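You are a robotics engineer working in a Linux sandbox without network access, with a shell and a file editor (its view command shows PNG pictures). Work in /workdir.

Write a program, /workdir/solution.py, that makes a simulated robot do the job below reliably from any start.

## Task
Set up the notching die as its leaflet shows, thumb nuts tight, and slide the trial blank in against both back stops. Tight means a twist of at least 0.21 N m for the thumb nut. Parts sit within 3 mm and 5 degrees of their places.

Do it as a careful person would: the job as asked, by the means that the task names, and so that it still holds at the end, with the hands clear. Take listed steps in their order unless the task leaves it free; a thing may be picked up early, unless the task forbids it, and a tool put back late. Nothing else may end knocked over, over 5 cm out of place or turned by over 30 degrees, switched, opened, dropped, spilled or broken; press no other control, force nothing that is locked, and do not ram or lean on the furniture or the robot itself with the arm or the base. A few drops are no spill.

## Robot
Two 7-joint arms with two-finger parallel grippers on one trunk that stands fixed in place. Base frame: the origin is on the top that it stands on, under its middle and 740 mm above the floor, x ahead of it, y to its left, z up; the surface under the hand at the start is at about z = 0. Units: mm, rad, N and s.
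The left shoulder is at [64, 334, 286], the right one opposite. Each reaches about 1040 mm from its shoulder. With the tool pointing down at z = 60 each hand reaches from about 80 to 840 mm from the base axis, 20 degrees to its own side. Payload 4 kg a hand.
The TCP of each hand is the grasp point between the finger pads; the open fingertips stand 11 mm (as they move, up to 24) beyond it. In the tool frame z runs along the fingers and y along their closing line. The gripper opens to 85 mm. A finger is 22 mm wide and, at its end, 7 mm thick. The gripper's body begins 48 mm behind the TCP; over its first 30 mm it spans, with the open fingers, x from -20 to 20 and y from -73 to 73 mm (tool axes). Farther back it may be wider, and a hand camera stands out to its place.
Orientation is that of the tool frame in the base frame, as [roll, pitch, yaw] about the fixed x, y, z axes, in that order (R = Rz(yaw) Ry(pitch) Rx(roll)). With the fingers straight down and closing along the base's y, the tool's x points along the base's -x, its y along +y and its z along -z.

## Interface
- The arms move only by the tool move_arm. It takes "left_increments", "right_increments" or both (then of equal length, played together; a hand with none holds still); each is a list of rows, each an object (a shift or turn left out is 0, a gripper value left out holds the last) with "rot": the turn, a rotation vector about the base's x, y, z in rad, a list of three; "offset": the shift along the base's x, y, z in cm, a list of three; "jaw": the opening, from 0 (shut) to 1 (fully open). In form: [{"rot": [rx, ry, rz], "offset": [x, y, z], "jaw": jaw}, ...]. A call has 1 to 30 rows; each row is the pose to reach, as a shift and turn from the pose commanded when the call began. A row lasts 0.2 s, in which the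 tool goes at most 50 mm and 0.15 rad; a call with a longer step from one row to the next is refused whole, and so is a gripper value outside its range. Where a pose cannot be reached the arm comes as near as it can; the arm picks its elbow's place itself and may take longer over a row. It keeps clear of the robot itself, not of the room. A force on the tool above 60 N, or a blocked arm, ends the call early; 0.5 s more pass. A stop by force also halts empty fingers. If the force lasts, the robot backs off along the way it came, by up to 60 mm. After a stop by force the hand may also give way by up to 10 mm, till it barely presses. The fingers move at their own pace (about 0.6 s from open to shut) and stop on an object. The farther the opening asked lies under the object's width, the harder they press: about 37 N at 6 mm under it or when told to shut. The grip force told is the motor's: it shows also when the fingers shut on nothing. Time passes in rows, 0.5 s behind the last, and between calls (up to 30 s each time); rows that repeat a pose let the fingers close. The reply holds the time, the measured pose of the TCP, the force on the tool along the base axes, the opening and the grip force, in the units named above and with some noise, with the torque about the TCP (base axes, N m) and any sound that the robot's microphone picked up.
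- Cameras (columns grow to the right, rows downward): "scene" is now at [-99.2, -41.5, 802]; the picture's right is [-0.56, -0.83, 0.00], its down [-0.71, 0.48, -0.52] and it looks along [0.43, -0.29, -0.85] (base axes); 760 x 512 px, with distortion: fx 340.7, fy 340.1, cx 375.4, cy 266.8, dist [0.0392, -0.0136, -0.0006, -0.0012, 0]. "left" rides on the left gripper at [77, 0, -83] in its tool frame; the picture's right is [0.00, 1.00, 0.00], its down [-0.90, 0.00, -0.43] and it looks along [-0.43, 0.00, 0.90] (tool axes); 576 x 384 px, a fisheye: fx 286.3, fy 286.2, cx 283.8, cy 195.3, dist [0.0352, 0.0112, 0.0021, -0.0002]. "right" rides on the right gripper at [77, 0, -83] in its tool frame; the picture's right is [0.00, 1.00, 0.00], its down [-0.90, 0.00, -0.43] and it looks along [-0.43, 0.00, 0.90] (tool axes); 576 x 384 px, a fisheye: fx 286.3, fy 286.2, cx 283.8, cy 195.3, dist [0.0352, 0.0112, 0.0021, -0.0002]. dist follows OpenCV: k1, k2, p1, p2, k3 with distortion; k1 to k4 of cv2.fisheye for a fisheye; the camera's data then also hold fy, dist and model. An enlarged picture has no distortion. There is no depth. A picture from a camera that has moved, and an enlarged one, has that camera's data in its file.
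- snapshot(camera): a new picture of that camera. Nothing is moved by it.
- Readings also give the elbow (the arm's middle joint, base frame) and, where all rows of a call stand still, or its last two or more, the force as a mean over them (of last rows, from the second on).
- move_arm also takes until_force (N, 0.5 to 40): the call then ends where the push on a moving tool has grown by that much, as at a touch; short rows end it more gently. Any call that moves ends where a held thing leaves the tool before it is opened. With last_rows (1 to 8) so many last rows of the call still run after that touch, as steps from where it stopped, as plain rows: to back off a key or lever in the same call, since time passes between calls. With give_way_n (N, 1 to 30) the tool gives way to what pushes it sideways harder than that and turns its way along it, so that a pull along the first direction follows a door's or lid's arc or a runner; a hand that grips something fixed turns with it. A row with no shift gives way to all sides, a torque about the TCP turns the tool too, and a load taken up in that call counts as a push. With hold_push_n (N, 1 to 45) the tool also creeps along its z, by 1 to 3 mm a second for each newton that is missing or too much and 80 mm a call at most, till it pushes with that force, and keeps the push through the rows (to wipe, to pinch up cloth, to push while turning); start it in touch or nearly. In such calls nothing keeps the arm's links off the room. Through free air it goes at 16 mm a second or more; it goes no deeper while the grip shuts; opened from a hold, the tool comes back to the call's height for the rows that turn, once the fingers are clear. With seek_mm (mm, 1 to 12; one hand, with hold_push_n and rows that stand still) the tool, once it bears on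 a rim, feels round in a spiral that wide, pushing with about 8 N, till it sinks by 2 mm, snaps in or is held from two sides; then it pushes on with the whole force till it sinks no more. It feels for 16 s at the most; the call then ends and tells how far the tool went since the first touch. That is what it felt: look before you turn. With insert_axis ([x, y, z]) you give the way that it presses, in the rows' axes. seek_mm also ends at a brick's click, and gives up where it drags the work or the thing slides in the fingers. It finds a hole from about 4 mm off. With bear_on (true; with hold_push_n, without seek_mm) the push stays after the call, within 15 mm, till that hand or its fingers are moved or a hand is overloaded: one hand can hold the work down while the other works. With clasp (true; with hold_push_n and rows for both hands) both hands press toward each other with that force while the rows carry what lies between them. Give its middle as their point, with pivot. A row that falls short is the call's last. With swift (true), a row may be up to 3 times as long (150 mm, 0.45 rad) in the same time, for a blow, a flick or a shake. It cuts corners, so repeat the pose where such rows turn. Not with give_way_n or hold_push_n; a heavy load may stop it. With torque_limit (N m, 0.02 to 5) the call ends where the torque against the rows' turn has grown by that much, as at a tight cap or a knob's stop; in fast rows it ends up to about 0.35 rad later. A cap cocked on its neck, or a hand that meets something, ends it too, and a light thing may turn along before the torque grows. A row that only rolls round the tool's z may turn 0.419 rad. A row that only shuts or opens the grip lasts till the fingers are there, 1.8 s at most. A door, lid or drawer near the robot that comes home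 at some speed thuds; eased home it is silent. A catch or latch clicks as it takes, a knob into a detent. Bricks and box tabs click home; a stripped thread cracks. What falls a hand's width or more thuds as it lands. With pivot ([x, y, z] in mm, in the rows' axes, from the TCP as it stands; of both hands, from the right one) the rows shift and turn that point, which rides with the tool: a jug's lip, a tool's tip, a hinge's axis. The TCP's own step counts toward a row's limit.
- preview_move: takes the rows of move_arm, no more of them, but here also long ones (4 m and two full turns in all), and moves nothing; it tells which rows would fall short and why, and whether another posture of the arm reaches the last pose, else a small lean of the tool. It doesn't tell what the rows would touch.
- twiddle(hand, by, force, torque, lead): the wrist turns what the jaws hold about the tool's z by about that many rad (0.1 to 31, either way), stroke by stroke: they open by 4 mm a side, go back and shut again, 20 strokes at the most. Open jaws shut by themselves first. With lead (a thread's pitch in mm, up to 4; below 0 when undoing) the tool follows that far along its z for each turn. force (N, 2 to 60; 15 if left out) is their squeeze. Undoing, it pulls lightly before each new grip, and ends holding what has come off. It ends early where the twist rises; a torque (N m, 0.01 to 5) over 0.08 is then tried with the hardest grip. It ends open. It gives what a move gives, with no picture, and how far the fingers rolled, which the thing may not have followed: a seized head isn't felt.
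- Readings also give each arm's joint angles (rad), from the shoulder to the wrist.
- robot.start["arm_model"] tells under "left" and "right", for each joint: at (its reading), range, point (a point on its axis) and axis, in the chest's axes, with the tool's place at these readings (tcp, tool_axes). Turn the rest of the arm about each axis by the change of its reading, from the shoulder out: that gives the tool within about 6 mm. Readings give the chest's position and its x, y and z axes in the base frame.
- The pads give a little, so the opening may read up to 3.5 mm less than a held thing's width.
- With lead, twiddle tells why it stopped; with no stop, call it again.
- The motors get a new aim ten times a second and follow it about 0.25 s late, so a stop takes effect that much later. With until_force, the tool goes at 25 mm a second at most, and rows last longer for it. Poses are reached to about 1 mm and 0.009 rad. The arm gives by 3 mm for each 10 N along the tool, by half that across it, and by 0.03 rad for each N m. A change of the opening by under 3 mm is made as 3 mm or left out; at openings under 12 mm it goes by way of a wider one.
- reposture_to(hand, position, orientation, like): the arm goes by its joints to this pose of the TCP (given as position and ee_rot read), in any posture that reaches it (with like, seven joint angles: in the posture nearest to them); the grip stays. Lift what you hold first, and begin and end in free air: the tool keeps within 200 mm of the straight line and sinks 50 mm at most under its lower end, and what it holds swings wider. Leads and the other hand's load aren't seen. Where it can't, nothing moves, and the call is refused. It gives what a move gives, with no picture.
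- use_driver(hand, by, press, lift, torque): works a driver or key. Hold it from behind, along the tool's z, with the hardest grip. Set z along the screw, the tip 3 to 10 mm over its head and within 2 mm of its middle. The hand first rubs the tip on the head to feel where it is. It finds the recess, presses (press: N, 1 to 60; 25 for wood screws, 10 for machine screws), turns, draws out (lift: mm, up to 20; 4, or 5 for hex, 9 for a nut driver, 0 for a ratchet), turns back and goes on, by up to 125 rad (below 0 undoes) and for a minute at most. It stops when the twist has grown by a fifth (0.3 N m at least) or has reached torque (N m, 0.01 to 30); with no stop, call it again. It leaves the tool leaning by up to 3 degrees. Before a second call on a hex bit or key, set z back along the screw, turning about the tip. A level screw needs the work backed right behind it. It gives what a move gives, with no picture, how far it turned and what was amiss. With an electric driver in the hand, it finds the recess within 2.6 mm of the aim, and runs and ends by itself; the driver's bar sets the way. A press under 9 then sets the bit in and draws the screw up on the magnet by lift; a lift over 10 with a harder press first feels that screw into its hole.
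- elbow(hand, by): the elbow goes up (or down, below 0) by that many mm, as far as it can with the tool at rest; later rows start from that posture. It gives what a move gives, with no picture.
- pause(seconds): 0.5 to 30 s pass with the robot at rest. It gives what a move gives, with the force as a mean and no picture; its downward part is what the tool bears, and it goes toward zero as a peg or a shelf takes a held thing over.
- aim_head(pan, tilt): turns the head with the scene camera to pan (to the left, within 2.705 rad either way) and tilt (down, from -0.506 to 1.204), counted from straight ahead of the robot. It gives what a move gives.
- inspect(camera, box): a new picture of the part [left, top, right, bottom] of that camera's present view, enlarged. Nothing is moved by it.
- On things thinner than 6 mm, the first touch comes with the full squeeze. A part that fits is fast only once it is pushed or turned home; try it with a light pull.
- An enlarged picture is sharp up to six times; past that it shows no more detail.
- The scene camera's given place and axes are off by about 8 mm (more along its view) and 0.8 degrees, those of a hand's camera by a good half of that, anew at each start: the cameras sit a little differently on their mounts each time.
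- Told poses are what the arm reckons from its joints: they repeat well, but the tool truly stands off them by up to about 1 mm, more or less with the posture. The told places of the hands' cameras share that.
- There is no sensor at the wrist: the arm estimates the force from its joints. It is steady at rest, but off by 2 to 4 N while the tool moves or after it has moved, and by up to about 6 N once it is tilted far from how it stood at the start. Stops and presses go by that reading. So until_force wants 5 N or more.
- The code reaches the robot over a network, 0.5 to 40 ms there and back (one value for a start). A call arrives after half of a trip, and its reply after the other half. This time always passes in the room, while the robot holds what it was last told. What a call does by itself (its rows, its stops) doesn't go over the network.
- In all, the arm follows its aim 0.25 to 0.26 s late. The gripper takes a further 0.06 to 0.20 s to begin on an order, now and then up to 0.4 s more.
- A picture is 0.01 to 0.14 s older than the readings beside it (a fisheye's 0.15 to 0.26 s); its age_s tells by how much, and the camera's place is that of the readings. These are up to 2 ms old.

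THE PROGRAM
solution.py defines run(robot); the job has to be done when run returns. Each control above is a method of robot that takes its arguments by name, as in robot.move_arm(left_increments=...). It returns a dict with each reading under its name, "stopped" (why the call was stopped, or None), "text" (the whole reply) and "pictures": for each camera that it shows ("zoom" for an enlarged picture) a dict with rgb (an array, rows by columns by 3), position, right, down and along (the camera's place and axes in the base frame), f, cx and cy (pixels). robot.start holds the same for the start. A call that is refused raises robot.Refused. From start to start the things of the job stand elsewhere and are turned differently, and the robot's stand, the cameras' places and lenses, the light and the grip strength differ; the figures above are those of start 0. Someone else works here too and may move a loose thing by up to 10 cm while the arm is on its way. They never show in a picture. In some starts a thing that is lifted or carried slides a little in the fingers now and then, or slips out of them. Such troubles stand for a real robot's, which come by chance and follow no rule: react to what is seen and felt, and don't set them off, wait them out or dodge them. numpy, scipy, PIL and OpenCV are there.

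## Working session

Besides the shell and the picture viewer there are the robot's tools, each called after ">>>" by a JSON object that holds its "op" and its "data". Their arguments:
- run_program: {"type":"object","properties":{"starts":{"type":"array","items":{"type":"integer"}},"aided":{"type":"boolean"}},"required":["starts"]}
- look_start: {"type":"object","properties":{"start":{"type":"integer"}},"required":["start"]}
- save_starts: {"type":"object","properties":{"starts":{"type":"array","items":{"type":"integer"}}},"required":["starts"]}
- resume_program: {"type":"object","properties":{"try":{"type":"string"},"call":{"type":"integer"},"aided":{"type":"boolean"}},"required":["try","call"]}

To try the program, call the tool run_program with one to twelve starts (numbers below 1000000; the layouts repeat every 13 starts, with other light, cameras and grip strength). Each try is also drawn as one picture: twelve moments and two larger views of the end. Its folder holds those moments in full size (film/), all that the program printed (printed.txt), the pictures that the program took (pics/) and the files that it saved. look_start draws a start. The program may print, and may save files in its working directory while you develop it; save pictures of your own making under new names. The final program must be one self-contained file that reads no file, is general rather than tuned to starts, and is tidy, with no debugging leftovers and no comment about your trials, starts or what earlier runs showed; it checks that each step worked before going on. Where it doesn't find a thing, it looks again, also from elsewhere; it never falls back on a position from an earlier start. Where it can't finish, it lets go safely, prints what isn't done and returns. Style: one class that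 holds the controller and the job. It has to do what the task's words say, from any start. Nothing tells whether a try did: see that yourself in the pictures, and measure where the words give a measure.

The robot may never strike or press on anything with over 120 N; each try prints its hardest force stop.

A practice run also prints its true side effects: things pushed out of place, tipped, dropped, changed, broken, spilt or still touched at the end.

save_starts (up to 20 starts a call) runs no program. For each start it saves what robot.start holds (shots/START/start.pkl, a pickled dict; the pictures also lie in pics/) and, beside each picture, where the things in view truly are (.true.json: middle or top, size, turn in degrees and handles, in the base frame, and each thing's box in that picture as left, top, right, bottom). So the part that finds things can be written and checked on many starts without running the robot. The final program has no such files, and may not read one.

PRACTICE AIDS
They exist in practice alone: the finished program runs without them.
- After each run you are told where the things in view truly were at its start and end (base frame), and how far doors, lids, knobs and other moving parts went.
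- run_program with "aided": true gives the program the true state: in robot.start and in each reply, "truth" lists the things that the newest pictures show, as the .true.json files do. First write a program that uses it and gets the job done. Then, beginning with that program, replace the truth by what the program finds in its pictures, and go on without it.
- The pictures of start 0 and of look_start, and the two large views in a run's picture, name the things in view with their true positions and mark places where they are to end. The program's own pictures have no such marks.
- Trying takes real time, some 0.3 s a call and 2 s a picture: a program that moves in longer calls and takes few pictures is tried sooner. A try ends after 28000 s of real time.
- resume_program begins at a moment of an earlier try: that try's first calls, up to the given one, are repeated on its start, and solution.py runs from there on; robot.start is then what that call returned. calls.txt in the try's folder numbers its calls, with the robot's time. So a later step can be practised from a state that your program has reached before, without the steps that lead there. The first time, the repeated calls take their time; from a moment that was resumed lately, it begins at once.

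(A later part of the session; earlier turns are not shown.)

View /workdir/dev/sheet0.png

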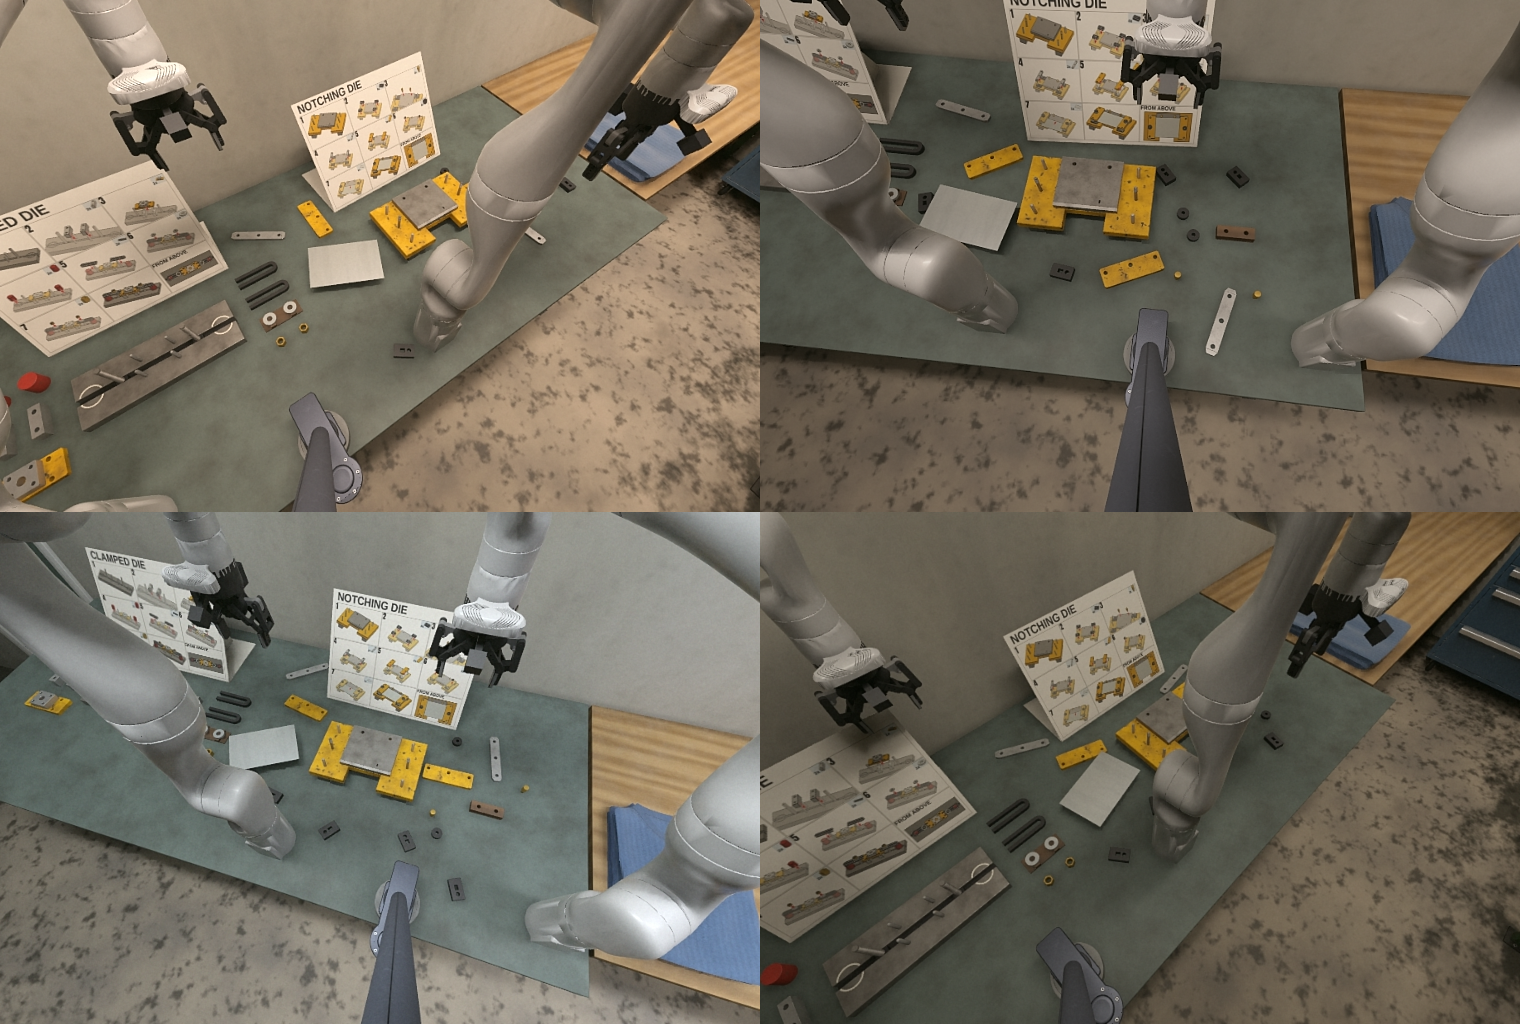

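View /workdir/dev/sheet4.png

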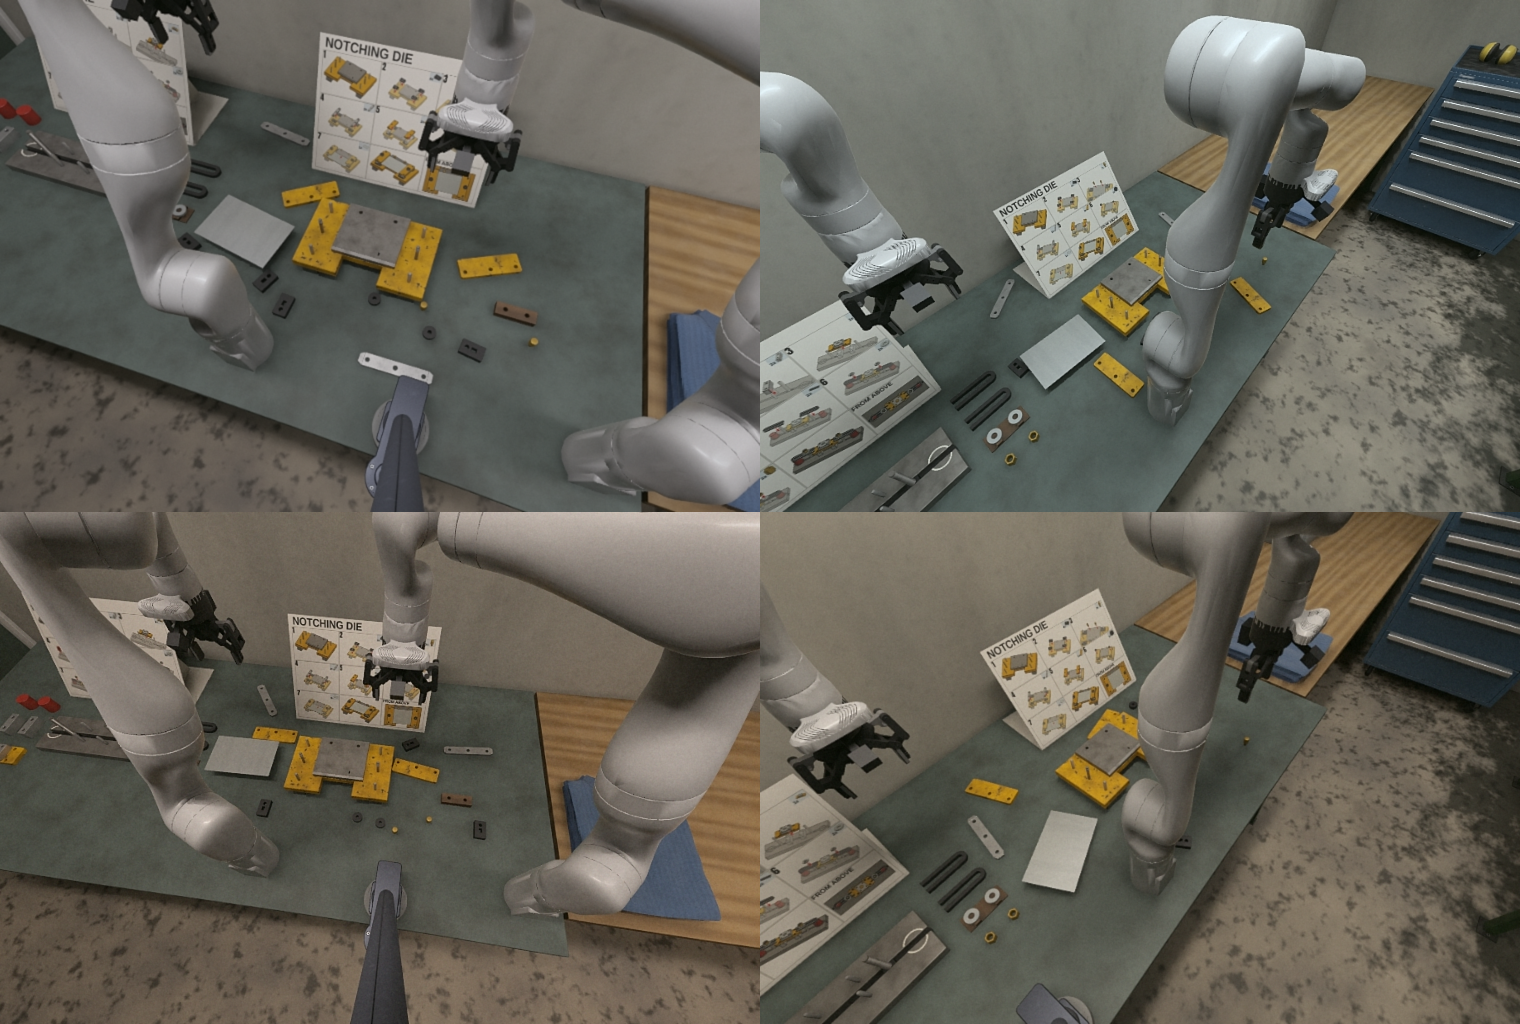

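View /workdir/dev/sheet8.png

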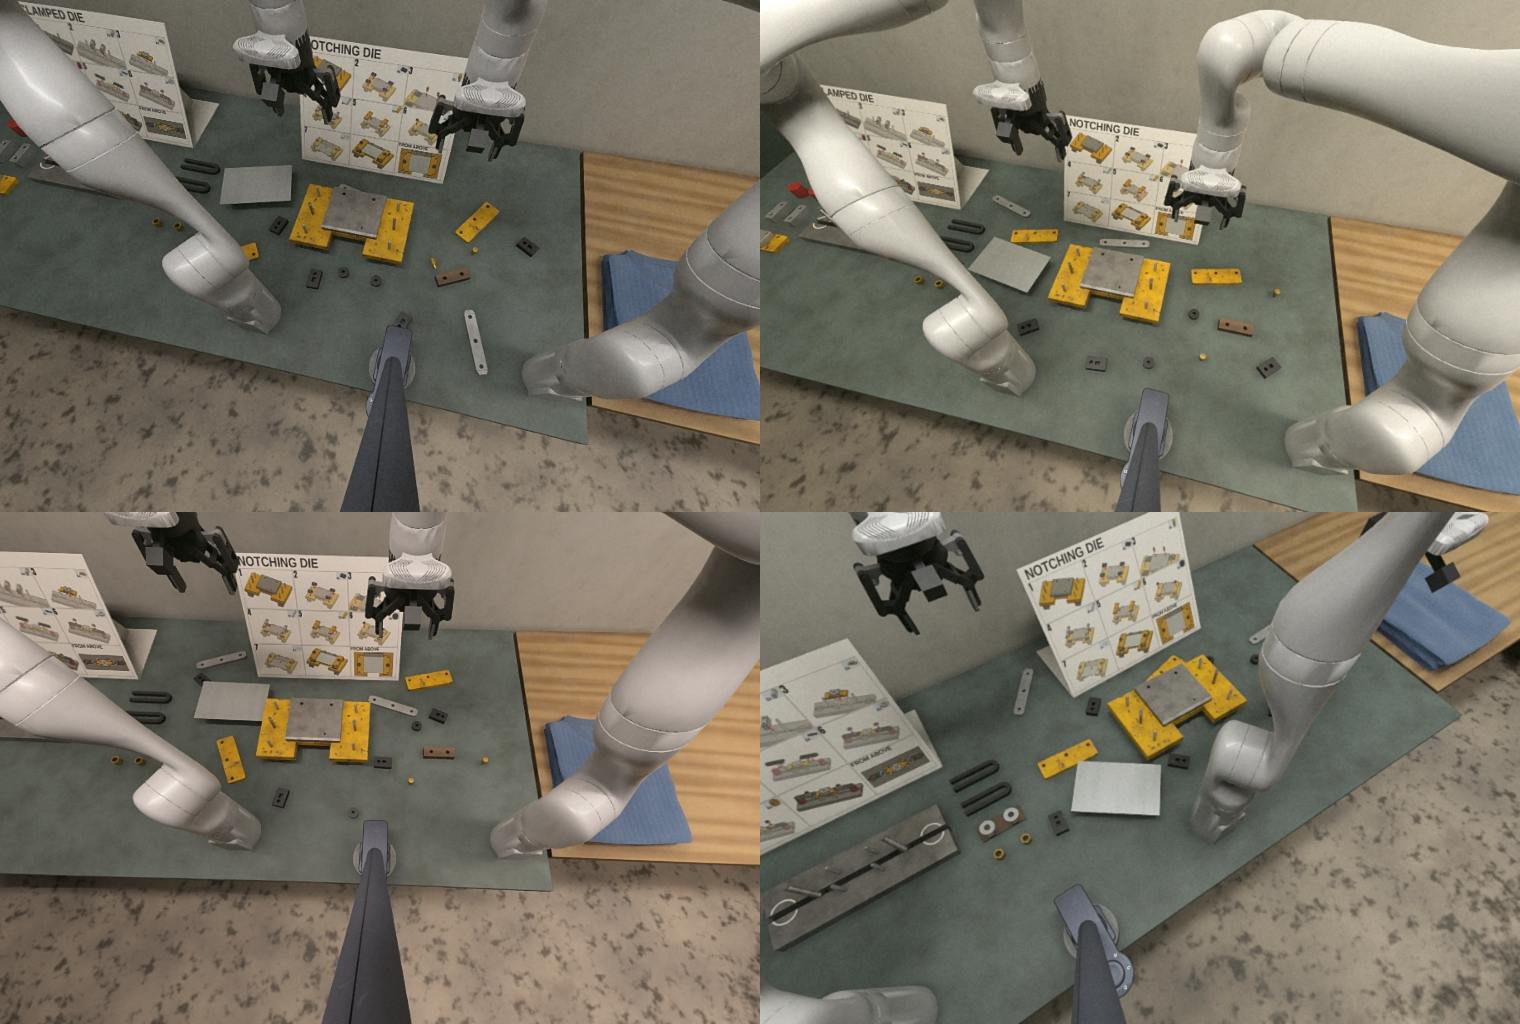

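```bash
cd /workdir; cat > solution.py <<'E'
import numpy as np, time
from PIL import Image
from scipy.spatial.transform import Rotation as Rot
def run(robot):
    print(robot.start.get('truth'))
    r=robot.move_arm(right_increments=[{"offset":[0,-3*i,0.5*i]} for i in range(1,11)], left_increments=[{"offset":[0,0,0.5*i]} for i in range(1,11)])
    print(r['text']); print(r.keys(), r['pictures'].keys())
    r=robot.aim_head(pan=0.2,tilt=0.8)
    print(r['text']); print(r['pictures'].keys())
    r=robot.snapshot(camera='scene')
    print(r['text']); print(r['pictures'].keys())
    p=r['pictures']['scene']
    def proj(X):
        d=np.array(X)-p['position']
        return p['cx']+p['f']*d@p['right']/(d@p['along']),p['cy']+p['f']*d@p['down']/(d@p['along'])
    a=proj([640,370,270]); b=proj([540,-70,0])
    print(a,b)
    l,t=a; rr,bb=b
    z=robot.inspect(camera='scene',box=[int(l-5),int(t-5),int(rr+15),int(bb+5)])
    print(z['text'],{k:v for k,v in z['pictures']['zoom'].items() if k!='rgb'},z['pictures']['zoom']['rgb'].shape)
    W=(rr+15-l+5)/3; H=(bb-t+10)/3
    for i in range(3):
        for j in range(3):
            z=robot.inspect(camera='scene',box=[int(l-5+j*W-10),int(t-5+i*H-8),int(l-5+(j+1)*W+10),int(t-5+(i+1)*H+8)])
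            print(z['text'],z['pictures']['zoom']['f'],z['pictures']['zoom']['rgb'].shape)
    c=proj([350,150,40])
    z=robot.inspect(camera='scene',box=[int(c[0]-75),int(c[1]-50),int(c[0]+75),int(c[1]+50)])
E
```

```text
(no output)
```

>>> {"op": "run_program", "data": {"starts": [1], "aided": true}}

```text
start 1: the program ran to its end; ended at 5 s after 14 calls; force stops 0; side effects: none; picture: runs/003_start1/film.png
truly, at the start (base frame, mm): die insert middle [159.0, 205.0, 7.0], turned -98.0 degrees; die insert middle [292.0, 548.0, 7.0], turned 17.0 degrees; die insert middle [442.0, -167.0, 7.0], turned 43.0 degrees; die insert middle [430.0, 4.0, 7.0], turned 39.0 degrees; back stop middle [173.0, -43.0, 15.0], turned 85.0 degrees; side gauge middle [566.0, 535.0, 4.0], turned 167.0 degrees; stripper bar middle [423.0, 421.0, 5.0], turned 32.0 degrees; back stop middle [149.0, -210.0, 15.0], turned -100.0 degrees; side gauge middle [89.0, -142.0, 4.0], turned 74.0 degrees; stripper bar middle [182.0, 56.0, 5.0], turned 25.0 degrees; trial blank middle [253.0, 426.0, 40.0], turned -98.0 degrees; thumb nut middle [329.0, -45.0, 8.0], turned 106.0 degrees; thumb nut middle [276.0, -72.0, 8.0], turned 81.0 degrees; die leaflet middle [603.0, 149.0, 133.0], turned -87.0 degrees; stop holder middle [291.0, -165.0, 9.0], turned -90.0 degrees; blank stand middle [268.0, 423.0, 20.0], turned -98.0 degrees
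truly, at the end (base frame, mm): die insert middle [159.0, 205.0, 7.0], turned -98.0 degrees; die insert middle [292.0, 548.0, 7.0], turned 17.0 degrees; die insert middle [442.0, -167.0, 7.0], turned 43.0 degrees; die insert middle [430.0, 4.0, 7.0], turned 39.0 degrees; back stop middle [173.0, -43.0, 15.0], turned 85.0 degrees; side gauge middle [566.0, 535.0, 4.0], turned 167.0 degrees; stripper bar middle [423.0, 421.0, 5.0], turned 32.0 degrees; back stop middle [149.0, -210.0, 15.0], turned -100.0 degrees; side gauge middle [89.0, -142.0, 4.0], turned 74.0 degrees; stripper bar middle [182.0, 56.0, 5.0], turned 25.0 degrees; trial blank middle [253.0, 426.0, 40.0], turned -98.0 degrees; thumb nut middle [329.0, -45.0, 8.0], turned 106.0 degrees; thumb nut middle [276.0, -72.0, 8.0], turned 81.0 degrees; stop holder middle [291.0, -165.0, 9.0], turned -90.0 degrees; blank stand middle [268.0, 423.0, 20.0], turned -98.0 degrees; clamp washer middle [301.0, 628.0, 15.0], turned -90.0 degrees

right joints allow a turn about the tool's z of: [5.934, 0.0]
chest position: [-0.0, 0.1, 285.7]
chest axes: [[1.0, -0.0001, 0.0], [0.0001, 1.0, 0.0], [0.0, 0.0, 1.0]]
head pan, tilt: [0.106, 1.197]
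dict_keys(['stopped', 'text', 'clock', 'left_position', 'left_ee_rot', 'left_contact_force', 'left_moment', 'left_opening', 'left_grasp_force', 'left_joint angles', 'left_elbow', 'right_position', 'right_ee_rot', 'right_contact_force', 'right_moment', 'right_opening', 'right_grasp_force', 'right_joint angles', 'right_elbow', "left joints allow a turn about the tool's z of", "right joints allow a turn about the tool's z of", 'chest position', 'chest axes', 'head pan, tilt', 'truth', 'pictures']) dict_keys([])
clock: 4.0
left_position: [411.5, 472.4, 419.7]
left_ee_rot: [-3.142, 0.0, 3.141]
left_contact_force: [-1.5, 0.2, -0.9]
left_moment: [0.1, -0.29, -0.18]
left_opening: 85.1
left_grasp_force: 0.0
left_joint angles: [0.257, 0.182, 0.819, 1.346, -0.133, 1.67, -2.601]
left_elbow: [140.0, 317.0, 698.9]
right_position: [375.4, -286.7, 352.8]
right_ee_rot: [-3.141, 0.0, 3.141]
right_contact_force: [-1.3, 2.2, -1.0]
right_moment: [-0.39, -0.29, -0.04]
right_opening: 85.1
right_grasp_force: 0.0
right_joint angles: [0.326, 0.012, 0.197, 1.7, -0.002, 1.431, 3.012]
right_elbow: [68.0, -333.0, 707.0]
chest position: [-0.0, 0.1, 285.7]
chest axes: [[1.0, 0.0, 0.0], [0.0, 1.0, 0.0], [0.0, 0.0, 1.0]]
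head pan, tilt: [0.202, 0.799]
dict_keys([])
taken
dict_keys(['scene'])
(np.float64(292.5684223183241), np.float64(197.5176784823591)) (np.float64(455.70943920804797), np.float64(325.5129833454626))
3.70 times; it has an f, cx and cy of its own {'position': array([-73.9,  17.7, 820.2]), 'right': array([ 0.2007, -0.9797,  0.    ]), 'down': array([-0.7025, -0.1439, -0.6969]), 'along': array([ 0.6828,  0.1399, -0.7171]), 'f': 1414.1, 'cx': 368.2, 'cy': 276.7, 'age_s': 0.04} (511, 760, 3)
8.24 times; it has an f, cx and cy of its own 3147.5 (511, 760, 3)
8.25 times; it has an f, cx and cy of its own 3151.6 (511, 760, 3)
8.24 times; it has an f, cx and cy of its own 3147.5 (511, 760, 3)
8.24 times; it has an f, cx and cy of its own 3147.5 (511, 760, 3)
8.24 times; it has an f, cx and cy of its own 3147.5 (511, 760, 3)
8.23 times; it has an f, cx and cy of its own 3143.2 (511, 760, 3)
8.24 times; it has an f, cx and cy of its own 3147.5 (511, 760, 3)
8.24 times; it has an f, cx and cy of its own 3147.5 (511, 760, 3)
8.24 times; it has an f, cx and cy of its own 3147.5 (511, 760, 3)
```

```bash
cd /workdir; ls runs/003_start1 runs/003_start1/*/; cat runs/003_start1/calls.txt; head -c 3000 runs/003_start1/printed.txt
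```

```text
runs/003_start1:
calls.txt
film
film.png
pics
printed.txt
solution.py

runs/003_start1/film/:
00_0s.png
01_0s.png
02_0s.png
03_4s.png
04_4s.png
05_4s.png
06_4s.png
07_4s.png
08_4s.png
09_5s.png
10_5s.png
11_5s.png

runs/003_start1/pics/:
000_left.json
000_left.png
000_right.json
000_right.png
000_scene.json
000_scene.png
003_scene.json
003_scene.png
004_zoom.json
004_zoom.png
005_zoom.json
005_zoom.png
006_zoom.json
006_zoom.png
007_zoom.json
007_zoom.png
008_zoom.json
008_zoom.png
009_zoom.json
009_zoom.png
010_zoom.json
010_zoom.png
011_zoom.json
011_zoom.png
012_zoom.json
012_zoom.png
013_zoom.json
013_zoom.png
014_zoom.json
014_zoom.png
1 2.7 s move_arm
2 4.0 s aim_head
3 4.1 s snapshot
4 4.1 s inspect
5 4.2 s inspect
6 4.2 s inspect
7 4.3 s inspect
8 4.3 s inspect
9 4.4 s inspect
10 4.5 s inspect
11 4.5 s inspect
12 4.6 s inspect
13 4.6 s inspect
14 4.7 s inspect
[{'name': 'die insert', 'centre': [159.0, 205.0, 7.0], 'size': [48.0, 30.0, 14.0], 'yaw': -98.0, 'tilt': 0, 'foot_top_z': [0.0, 14.0]}, {'name': 'die insert', 'centre': [292.0, 548.0, 7.0], 'size': [48.0, 30.0, 14.0], 'yaw': 17.0, 'tilt': 0, 'foot_top_z': [0.0, 14.0]}, {'name': 'die insert', 'centre': [442.0, -167.0, 7.0], 'size': [48.0, 30.0, 14.0], 'yaw': 43.0, 'tilt': 0, 'foot_top_z': [0.0, 14.0]}, {'name': 'die insert', 'centre': [430.0, 4.0, 7.0], 'size': [48.0, 30.0, 14.0], 'yaw': 39.0, 'tilt': 0, 'foot_top_z': [0.0, 14.0]}, {'name': 'back stop', 'centre': [173.0, -43.0, 15.0], 'size': [14.0, 14.0, 29.0], 'yaw': 85.0, 'tilt': 0, 'foot_top_z': [0.0, 29.0]}, {'name': 'side gauge', 'centre': [566.0, 535.0, 4.0], 'size': [26.0, 148.0, 8.0], 'yaw': 167.0, 'tilt': 0, 'foot_top_z': [0.0, 8.0]}, {'name': 'stripper bar', 'centre': [423.0, 421.0, 5.0], 'size': [46.0, 136.0, 10.0], 'yaw': 32.0, 'tilt':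 0, 'foot_top_z': [0.0, 10.0]}, {'name': 'back stop', 'centre': [149.0, -210.0, 15.0], 'size': [14.0, 14.0, 29.0], 'yaw': -100.0, 'tilt': 0, 'foot_top_z': [0.0, 29.0]}, {'name': 'side gauge', 'centre': [89.0, -142.0, 4.0], 'size': [26.0, 148.0, 8.0], 'yaw': 74.0, 'tilt': 0, 'foot_top_z': [0.0, 8.0]}, {'name': 'stripper bar', 'centre': [182.0, 56.0, 5.0], 'size': [46.0, 136.0, 10.0], 'yaw': 25.0, 'tilt': 0, 'foot_top_z': [0.0, 10.0]}, {'name': 'trial blank', 'centre': [253.0, 426.0, 40.0], 'size': [185.0, 120.0, 1.0], 'yaw': -98.0, 'tilt': 0, 'foot_top_z': [40.0, 41.0]}, {'name': 'thumb nut', 'centre': [329.0, -45.0, 8.0], 'size': [28.0, 28.0, 15.0], 'yaw': 106.0, 'tilt': 0, 'foot_top_z': [0.0, 15.0]}, {'name': 'thumb nut', 'centre': [276.0, -72.0, 8.0], 'size': [28.0, 28.0, 15.0], 'yaw': 81.0, 'tilt': 0, 'foot_top_z': [0.0, 15.0]}, {'name': 'die leaflet', 'centre': [603.0, 149.0, 133.0], 'size': [420.0, 193.0, 265.0], 'yaw': -87.0, 'tilt': 0, 'foot_top_z': [0.0, 265.0]}, {'name': 'stop holder', 'centre': [291.0, -165.0, 9.0], 'size': [84.0, 28.0, 18.0], 'yaw': -90.0, 'tilt': 0, 'foot_top_z': [0.0, 18.0]}, {'name': 'blank stand', 'centre': [268.0, 423.0, 20.0], 'size': [140.0, 80.0, 40.0], 'yaw': -98.0, 'tilt': 0, 'foot_top_z': [0.0, 40.0]}]
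clock: 2.7
left_position: [411.6, 472.4, 419.7]
left_ee_rot: [-3.142, 0.0, 3.141]
left_contact_force: [-1.4, 0.2, -0.9]
left_moment: [0.1, -0.3, -0.16]
left_opening: 85.1
left_grasp_force: 0.2
left_joint angles: [0.257, 0.182, 0.819, 1.346, -0.133, 1.67, -2.601]
left_elbow: [140.0, 317.0, 698.9]
right_position: [375.4, -286.7, 352.8]
right_ee_rot: [3.14, 0.0, 3.14]
right_contact_force: [-1.3, 2.1, -1.0]
right_moment: [-0.38, -0.29, -0.03]
right_opening: 85.1
right_grasp_force: 0.0
right_joint angles: [0.325, 0.012, 0.199, 1.7, -0.003, 1.429, 3.014]
right_elbow: [68.0, -333.0, 707.0]
left joints allow a turn about the tool's z of: [5.76, -0.524]
right joints allow a turn about the tool's z of: [5.934, 0.0]
chest position: [-0.0, 0.1, 285.7]
chest axes: [[1.0, -0.0001, 0.0], [0.0001, 1.0, 0.0], [0.0, 0.0, 1.0]]
head pan
```

View /workdir/runs/003_start1/film.png

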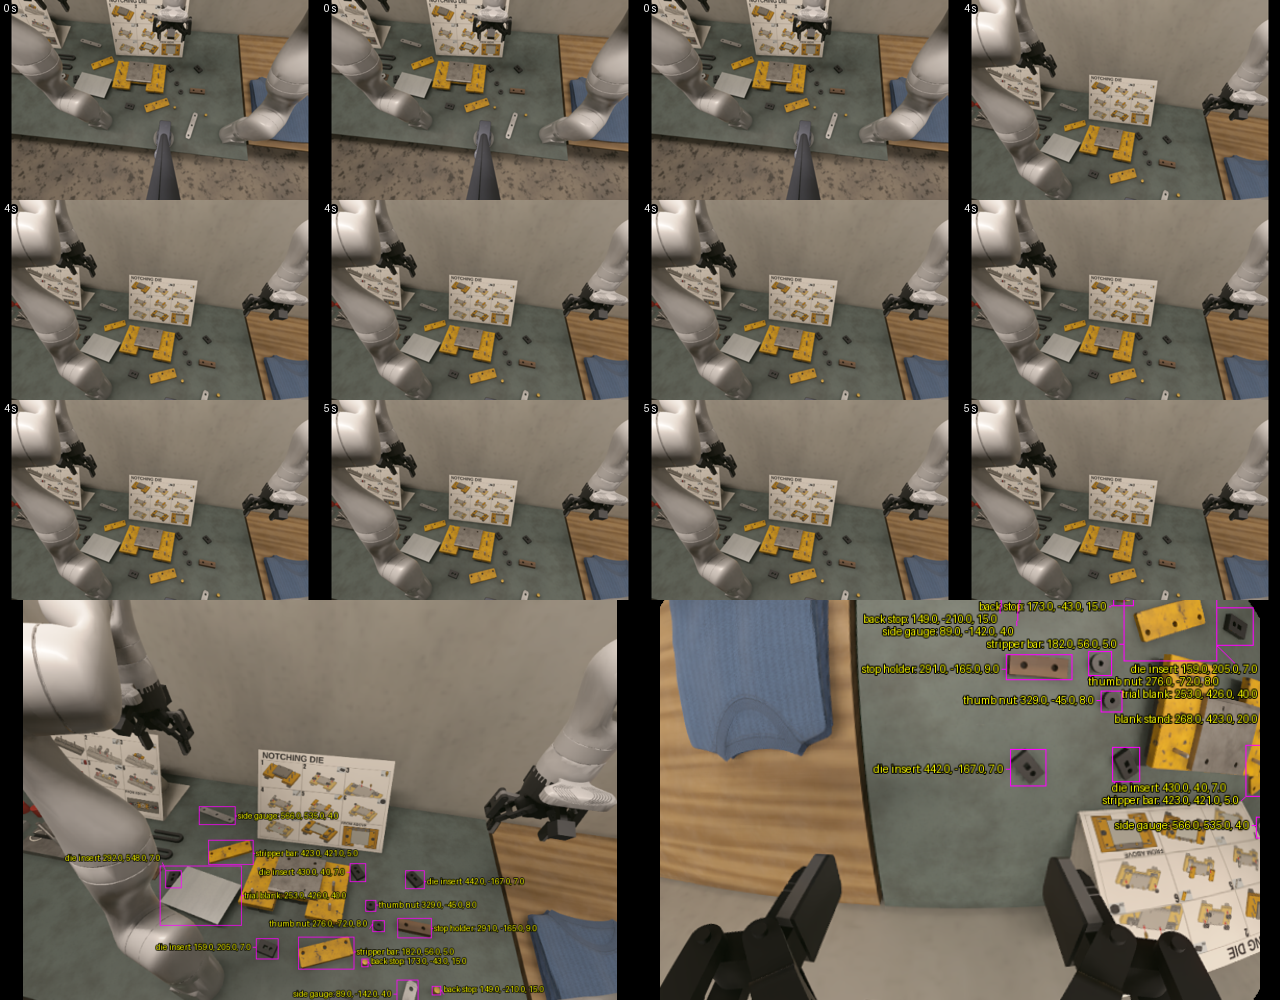

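View /workdir/runs/003_start1/pics/004_zoom.png

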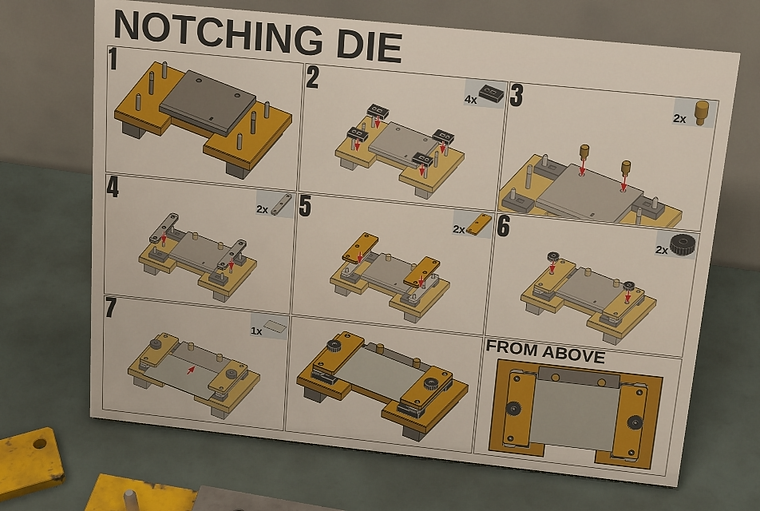

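```bash
cd /workdir; python3 -c "
from PIL import Image
W=Image.new('RGB',(1520,1022))
for i,k in enumerate([5,6,7,8]): W.paste(Image.open(f'runs/003_start1/pics/{k:03d}_zoom.png'),((i%2)*760,(i//2)*511))
W.save('dev/l1.png')
for i,k in enumerate([9,10,11,12]): W.paste(Image.open(f'runs/003_start1/pics/{k:03d}_zoom.png'),((i%2)*760,(i//2)*511))
W.save('dev/l2.png')
W=Image.new('RGB',(1520,511))
for i,k in enumerate([13,14]): W.paste(Image.open(f'runs/003_start1/pics/{k:03d}_zoom.png'),((i%2)*760,(i//2)*511))
W.save('dev/l3.png')
"
```

```text
(no output)
```

View /workdir/dev/l1.png

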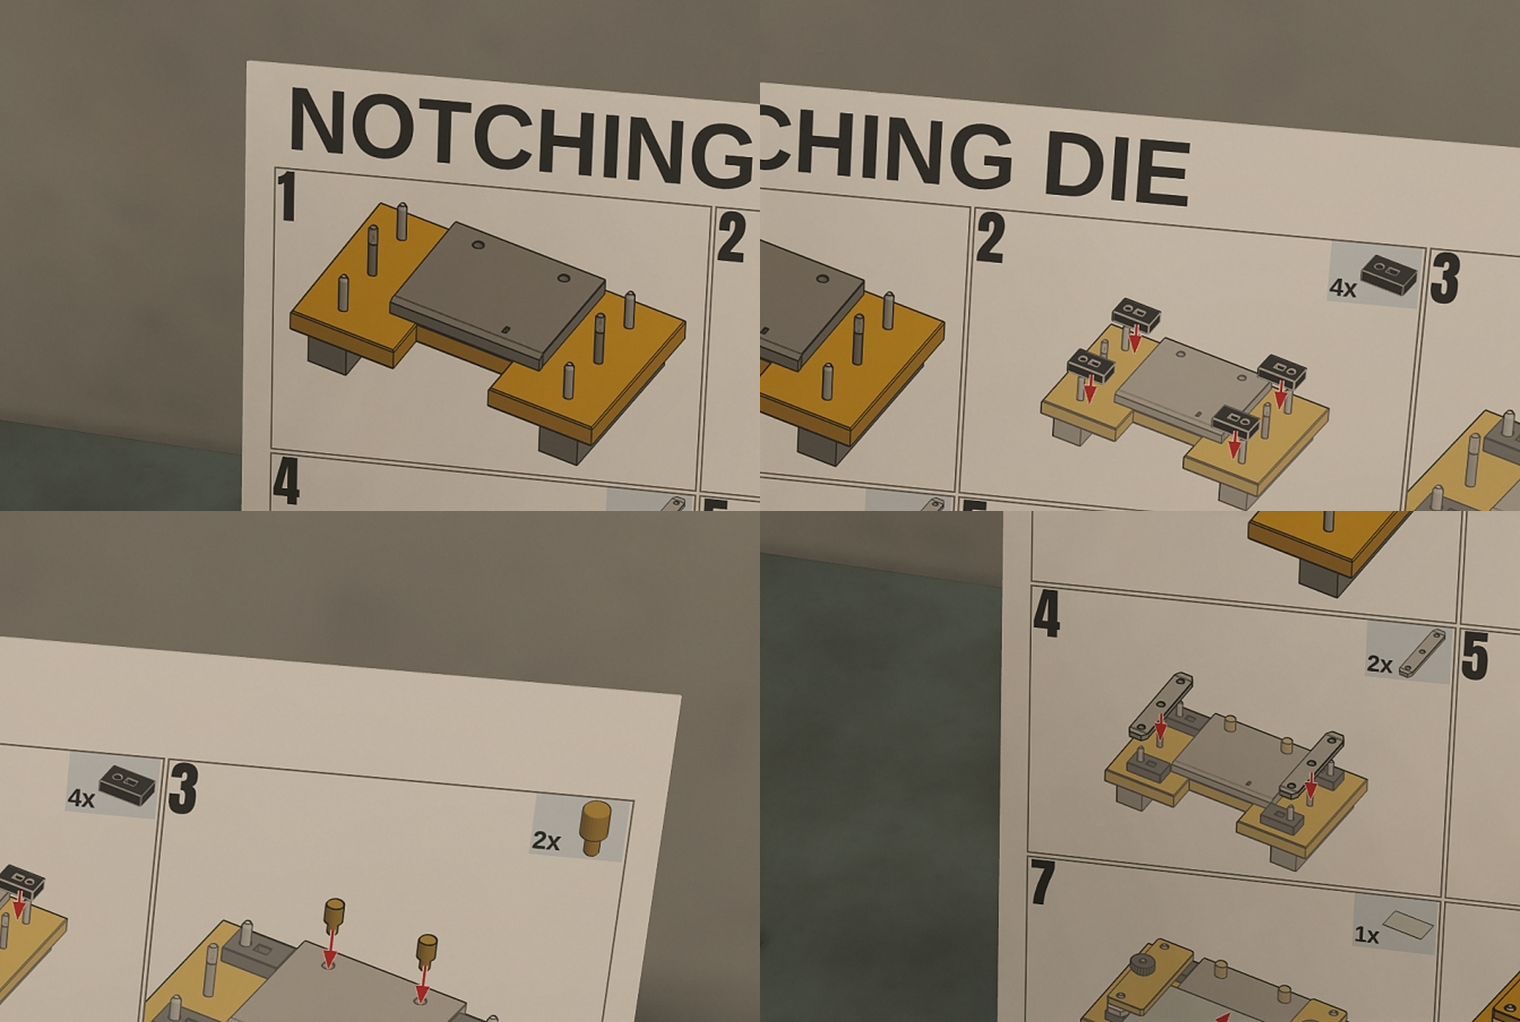

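View /workdir/dev/l2.png

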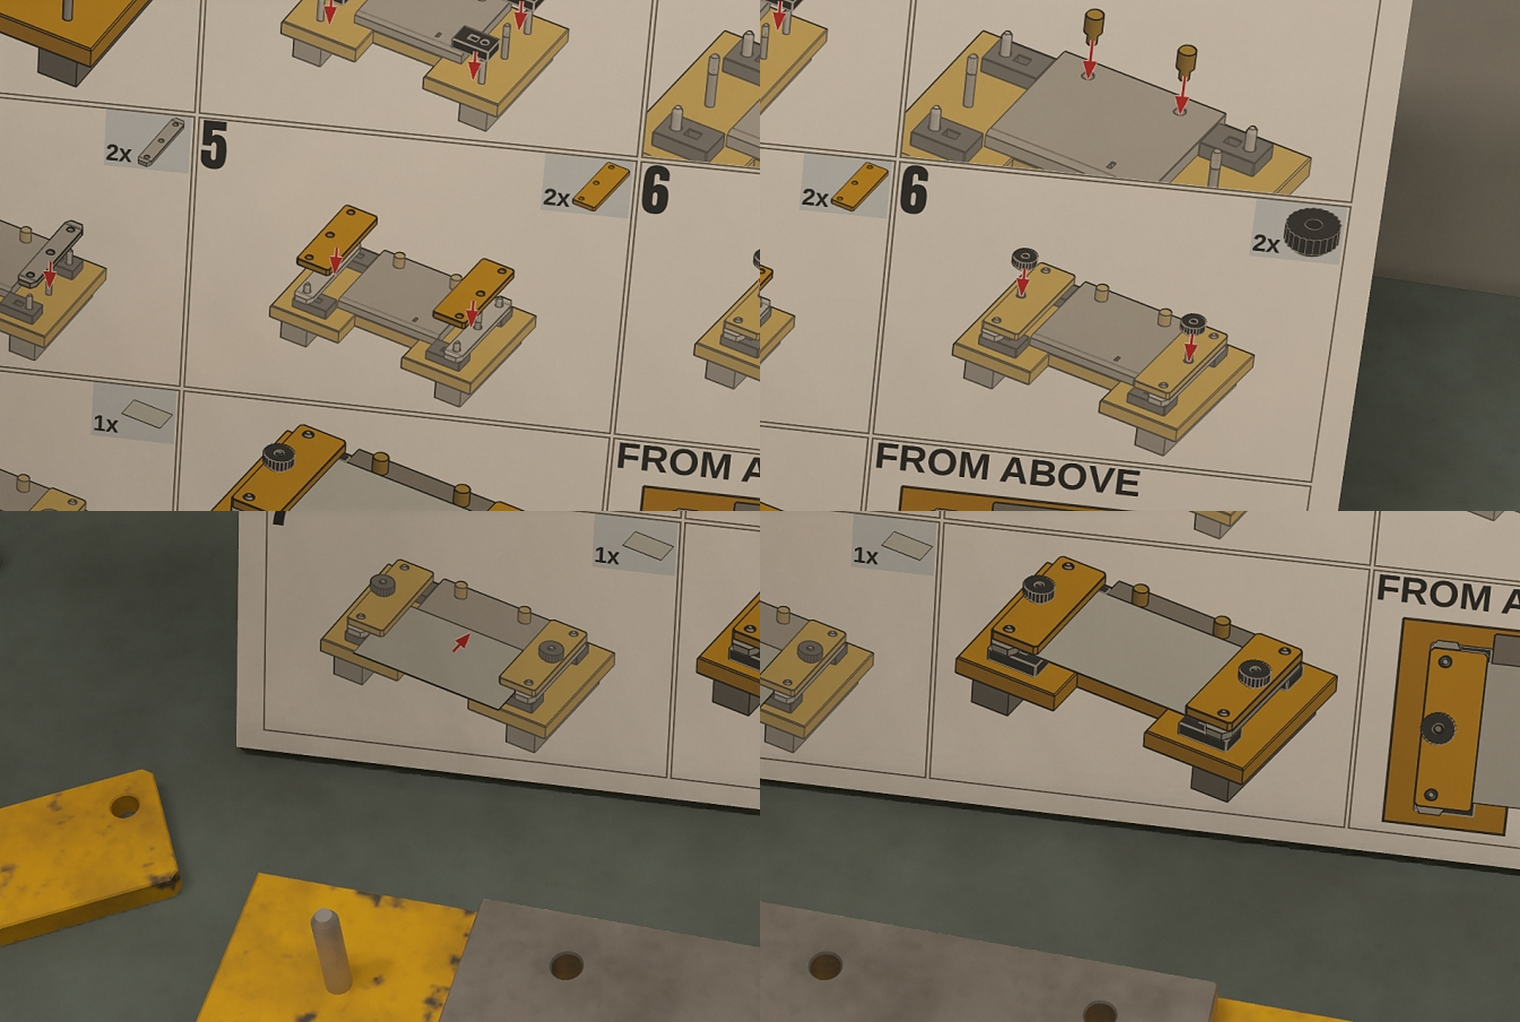

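View /workdir/dev/l3.png

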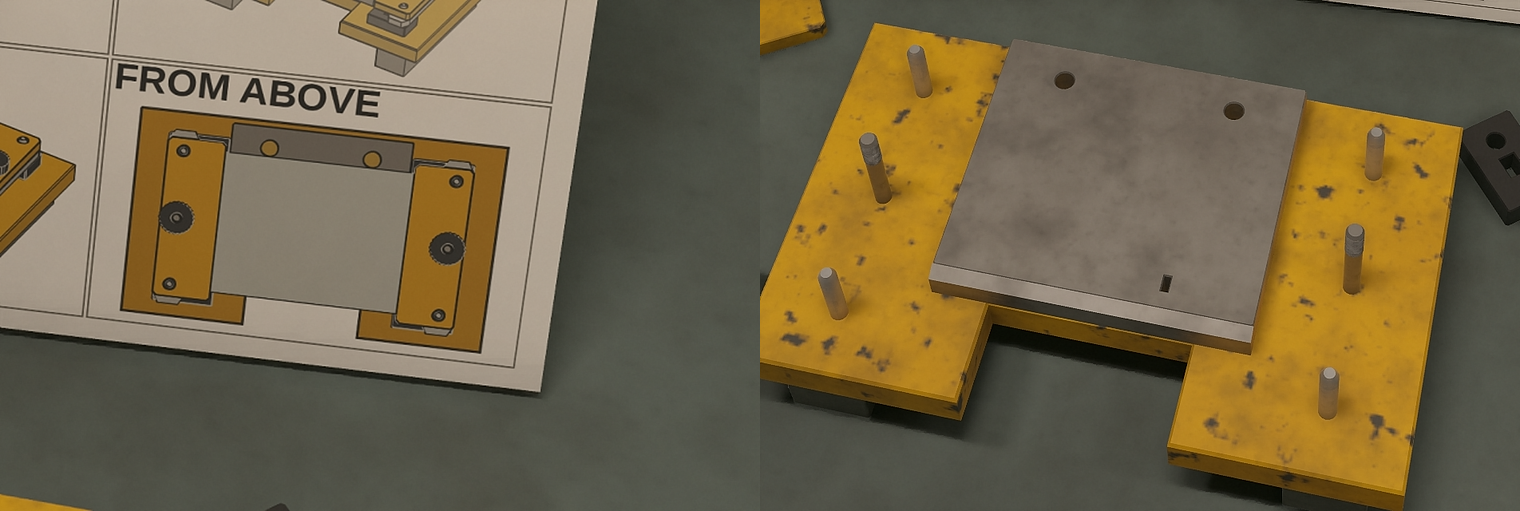

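```bash
cd /workdir
cat > dev/base.py <<'E'
import numpy as np, time, json, pickle
from scipy.spatial.transform import Rotation as Rot
def down(yaw=0.0,tilt=0.0):
    return Rot.from_euler('z',yaw).as_matrix()@Rot.from_euler('y',tilt).as_matrix()@np.diag([-1.,1,-1])
class B:
    def __init__(s,robot):
        s.robot=robot; s.r=robot.start; s.log=[]
    def pose(s,h):
        return np.array(s.r[h+'_position']),Rot.from_euler('xyz',s.r[h+'_ee_rot']).as_matrix()
    def call(s,name,**kw):
        r=getattr(s.robot,name)(**kw)
        if 'left_position' in r: s.r=r
        return r
    def rel(s,h,d=(0,0,0),w=(0,0,0),jaw=None,step=40,astep=0.13,hold=0,**kw):
        d=np.array(d,float); w=np.array(w,float)
        n=max(1,int(np.ceil(max(np.linalg.norm(d)/step,np.linalg.norm(w)/astep))))
        rows=[{'offset':list(d*min(i,n)/n/10),'rot':list(w*min(i,n)/n)} for i in range(1,n+1+hold)]
        if jaw is not None:
            for x in rows: x['jaw']=jaw
        return s.call('move_arm',**{h+'_increments':rows},**kw)
    def go(s,h,p,R,**kw):
        p0,R0=s.pose(h)
        r=s.rel(h,np.array(p)-p0,Rot.from_matrix(R@R0.T).as_rotvec(),**kw)
        p1,R1=s.pose(h)
        print('go',h,np.round(p,1),'err',np.round(p1-p,2),np.round(Rot.from_matrix(R1@R.T).as_rotvec(),4),r['stopped'],s.r[h+'_joint angles'],s.r[h+'_contact_force'])
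        return r
    def cam(s,h):
        p,R=s.pose(h)
        return p+R@[77,0,-83],R@np.array([[0,1,0],[-.9027,0,-.4302],[-.4302,0,.9027]]).T
    def pix(s,h,X):
        c,R=s.cam(h); d=R.T@(np.array(X)-c); k=s.robot.start['pictures'][h]
        th=np.arctan2(np.hypot(d[0],d[1]),d[2]); t2=th*th; D=k['dist']
        r=th*(1+D[0]*t2+D[1]*t2**2+D[2]*t2**3+D[3]*t2**4)/np.hypot(d[0],d[1])
        return k['cx']+k['f']*r*d[0],k['cy']+k['fy']*r*d[1],np.linalg.norm(d)
    def zoom(s,h,X,half):
        u,v,d=s.pix(h,X); w=286*half/d
        box=[int(u-w),int(v-w*2/3),int(u+w),int(v+w*2/3)]
        try:
            z=s.robot.inspect(camera=h,box=box)
        except s.robot.Refused as e:
            print('refused',box,e); return
        pic=z['pictures']['zoom']
        print('zoom',box,z['text'],pic['f'],pic['rgb'].shape)
        s.log.append(dict(kind='zoom',hand=h,pic=pic,state={k:v for k,v in s.r.items() if k!='pictures'},truth=z.get('truth'),box=box))
        return pic
    def snap(s,h):
        z=s.robot.snapshot(camera=h); pic=z['pictures'][h]
        s.log.append(dict(kind='snap',hand=h,pic=pic,state={k:v for k,v in s.r.items() if k!='pictures'},truth=z.get('truth')))
        return pic
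    def save(s):
        pickle.dump(s.log,open('log.pkl','wb'))
E
cat > dev/e1.py <<'E'
def run(robot):
    b=B(robot)
    b.go('right',[330,-330,300],down())
    C=np.array([350,150,55.])
    for yaw,p in [(0,[350,150,250]),(0,[380,150,200]),(-1.2,[350,130,220]),(-2.4,[330,130,220]),(-3.1,[300,150,230]),(-4.3,[350,170,230])]:
        b.go('left',p,down(yaw),hold=2)
        b.go('left',p,down(yaw),hold=2)
        b.snap('left')
        b.zoom('left',C,190)
    b.go('left',[350,150,250],down(-2.2),hold=2)
    b.go('left',[350,150,250],down(0),hold=2)
    for X,yaw in [([182,56,5],0),([159,205,7],0),([276,-72,8],0),([173,-43,15],0),([89,-142,4],0),([423,421,5],0),([253,426,40],0)]:
        X=np.array(X,float)
        h='left' if X[1]>100 else 'right'
        if X[1]==205: h='right'
        if X[1]==56: b.go('left',[380,400,250],down())
        p=np.array([max(X[0]+70,200),X[1],160.])
        if X[1]==426: p[2]=250
        b.go(h,p,down(),hold=2)
        b.snap(h)
        b.zoom(h,X,{56:100,-142:130,421:120,426:150}.get(X[1],50))
    b.save()
E
cat dev/base.py dev/e1.py > solution.py
```

```text
(no output)
```

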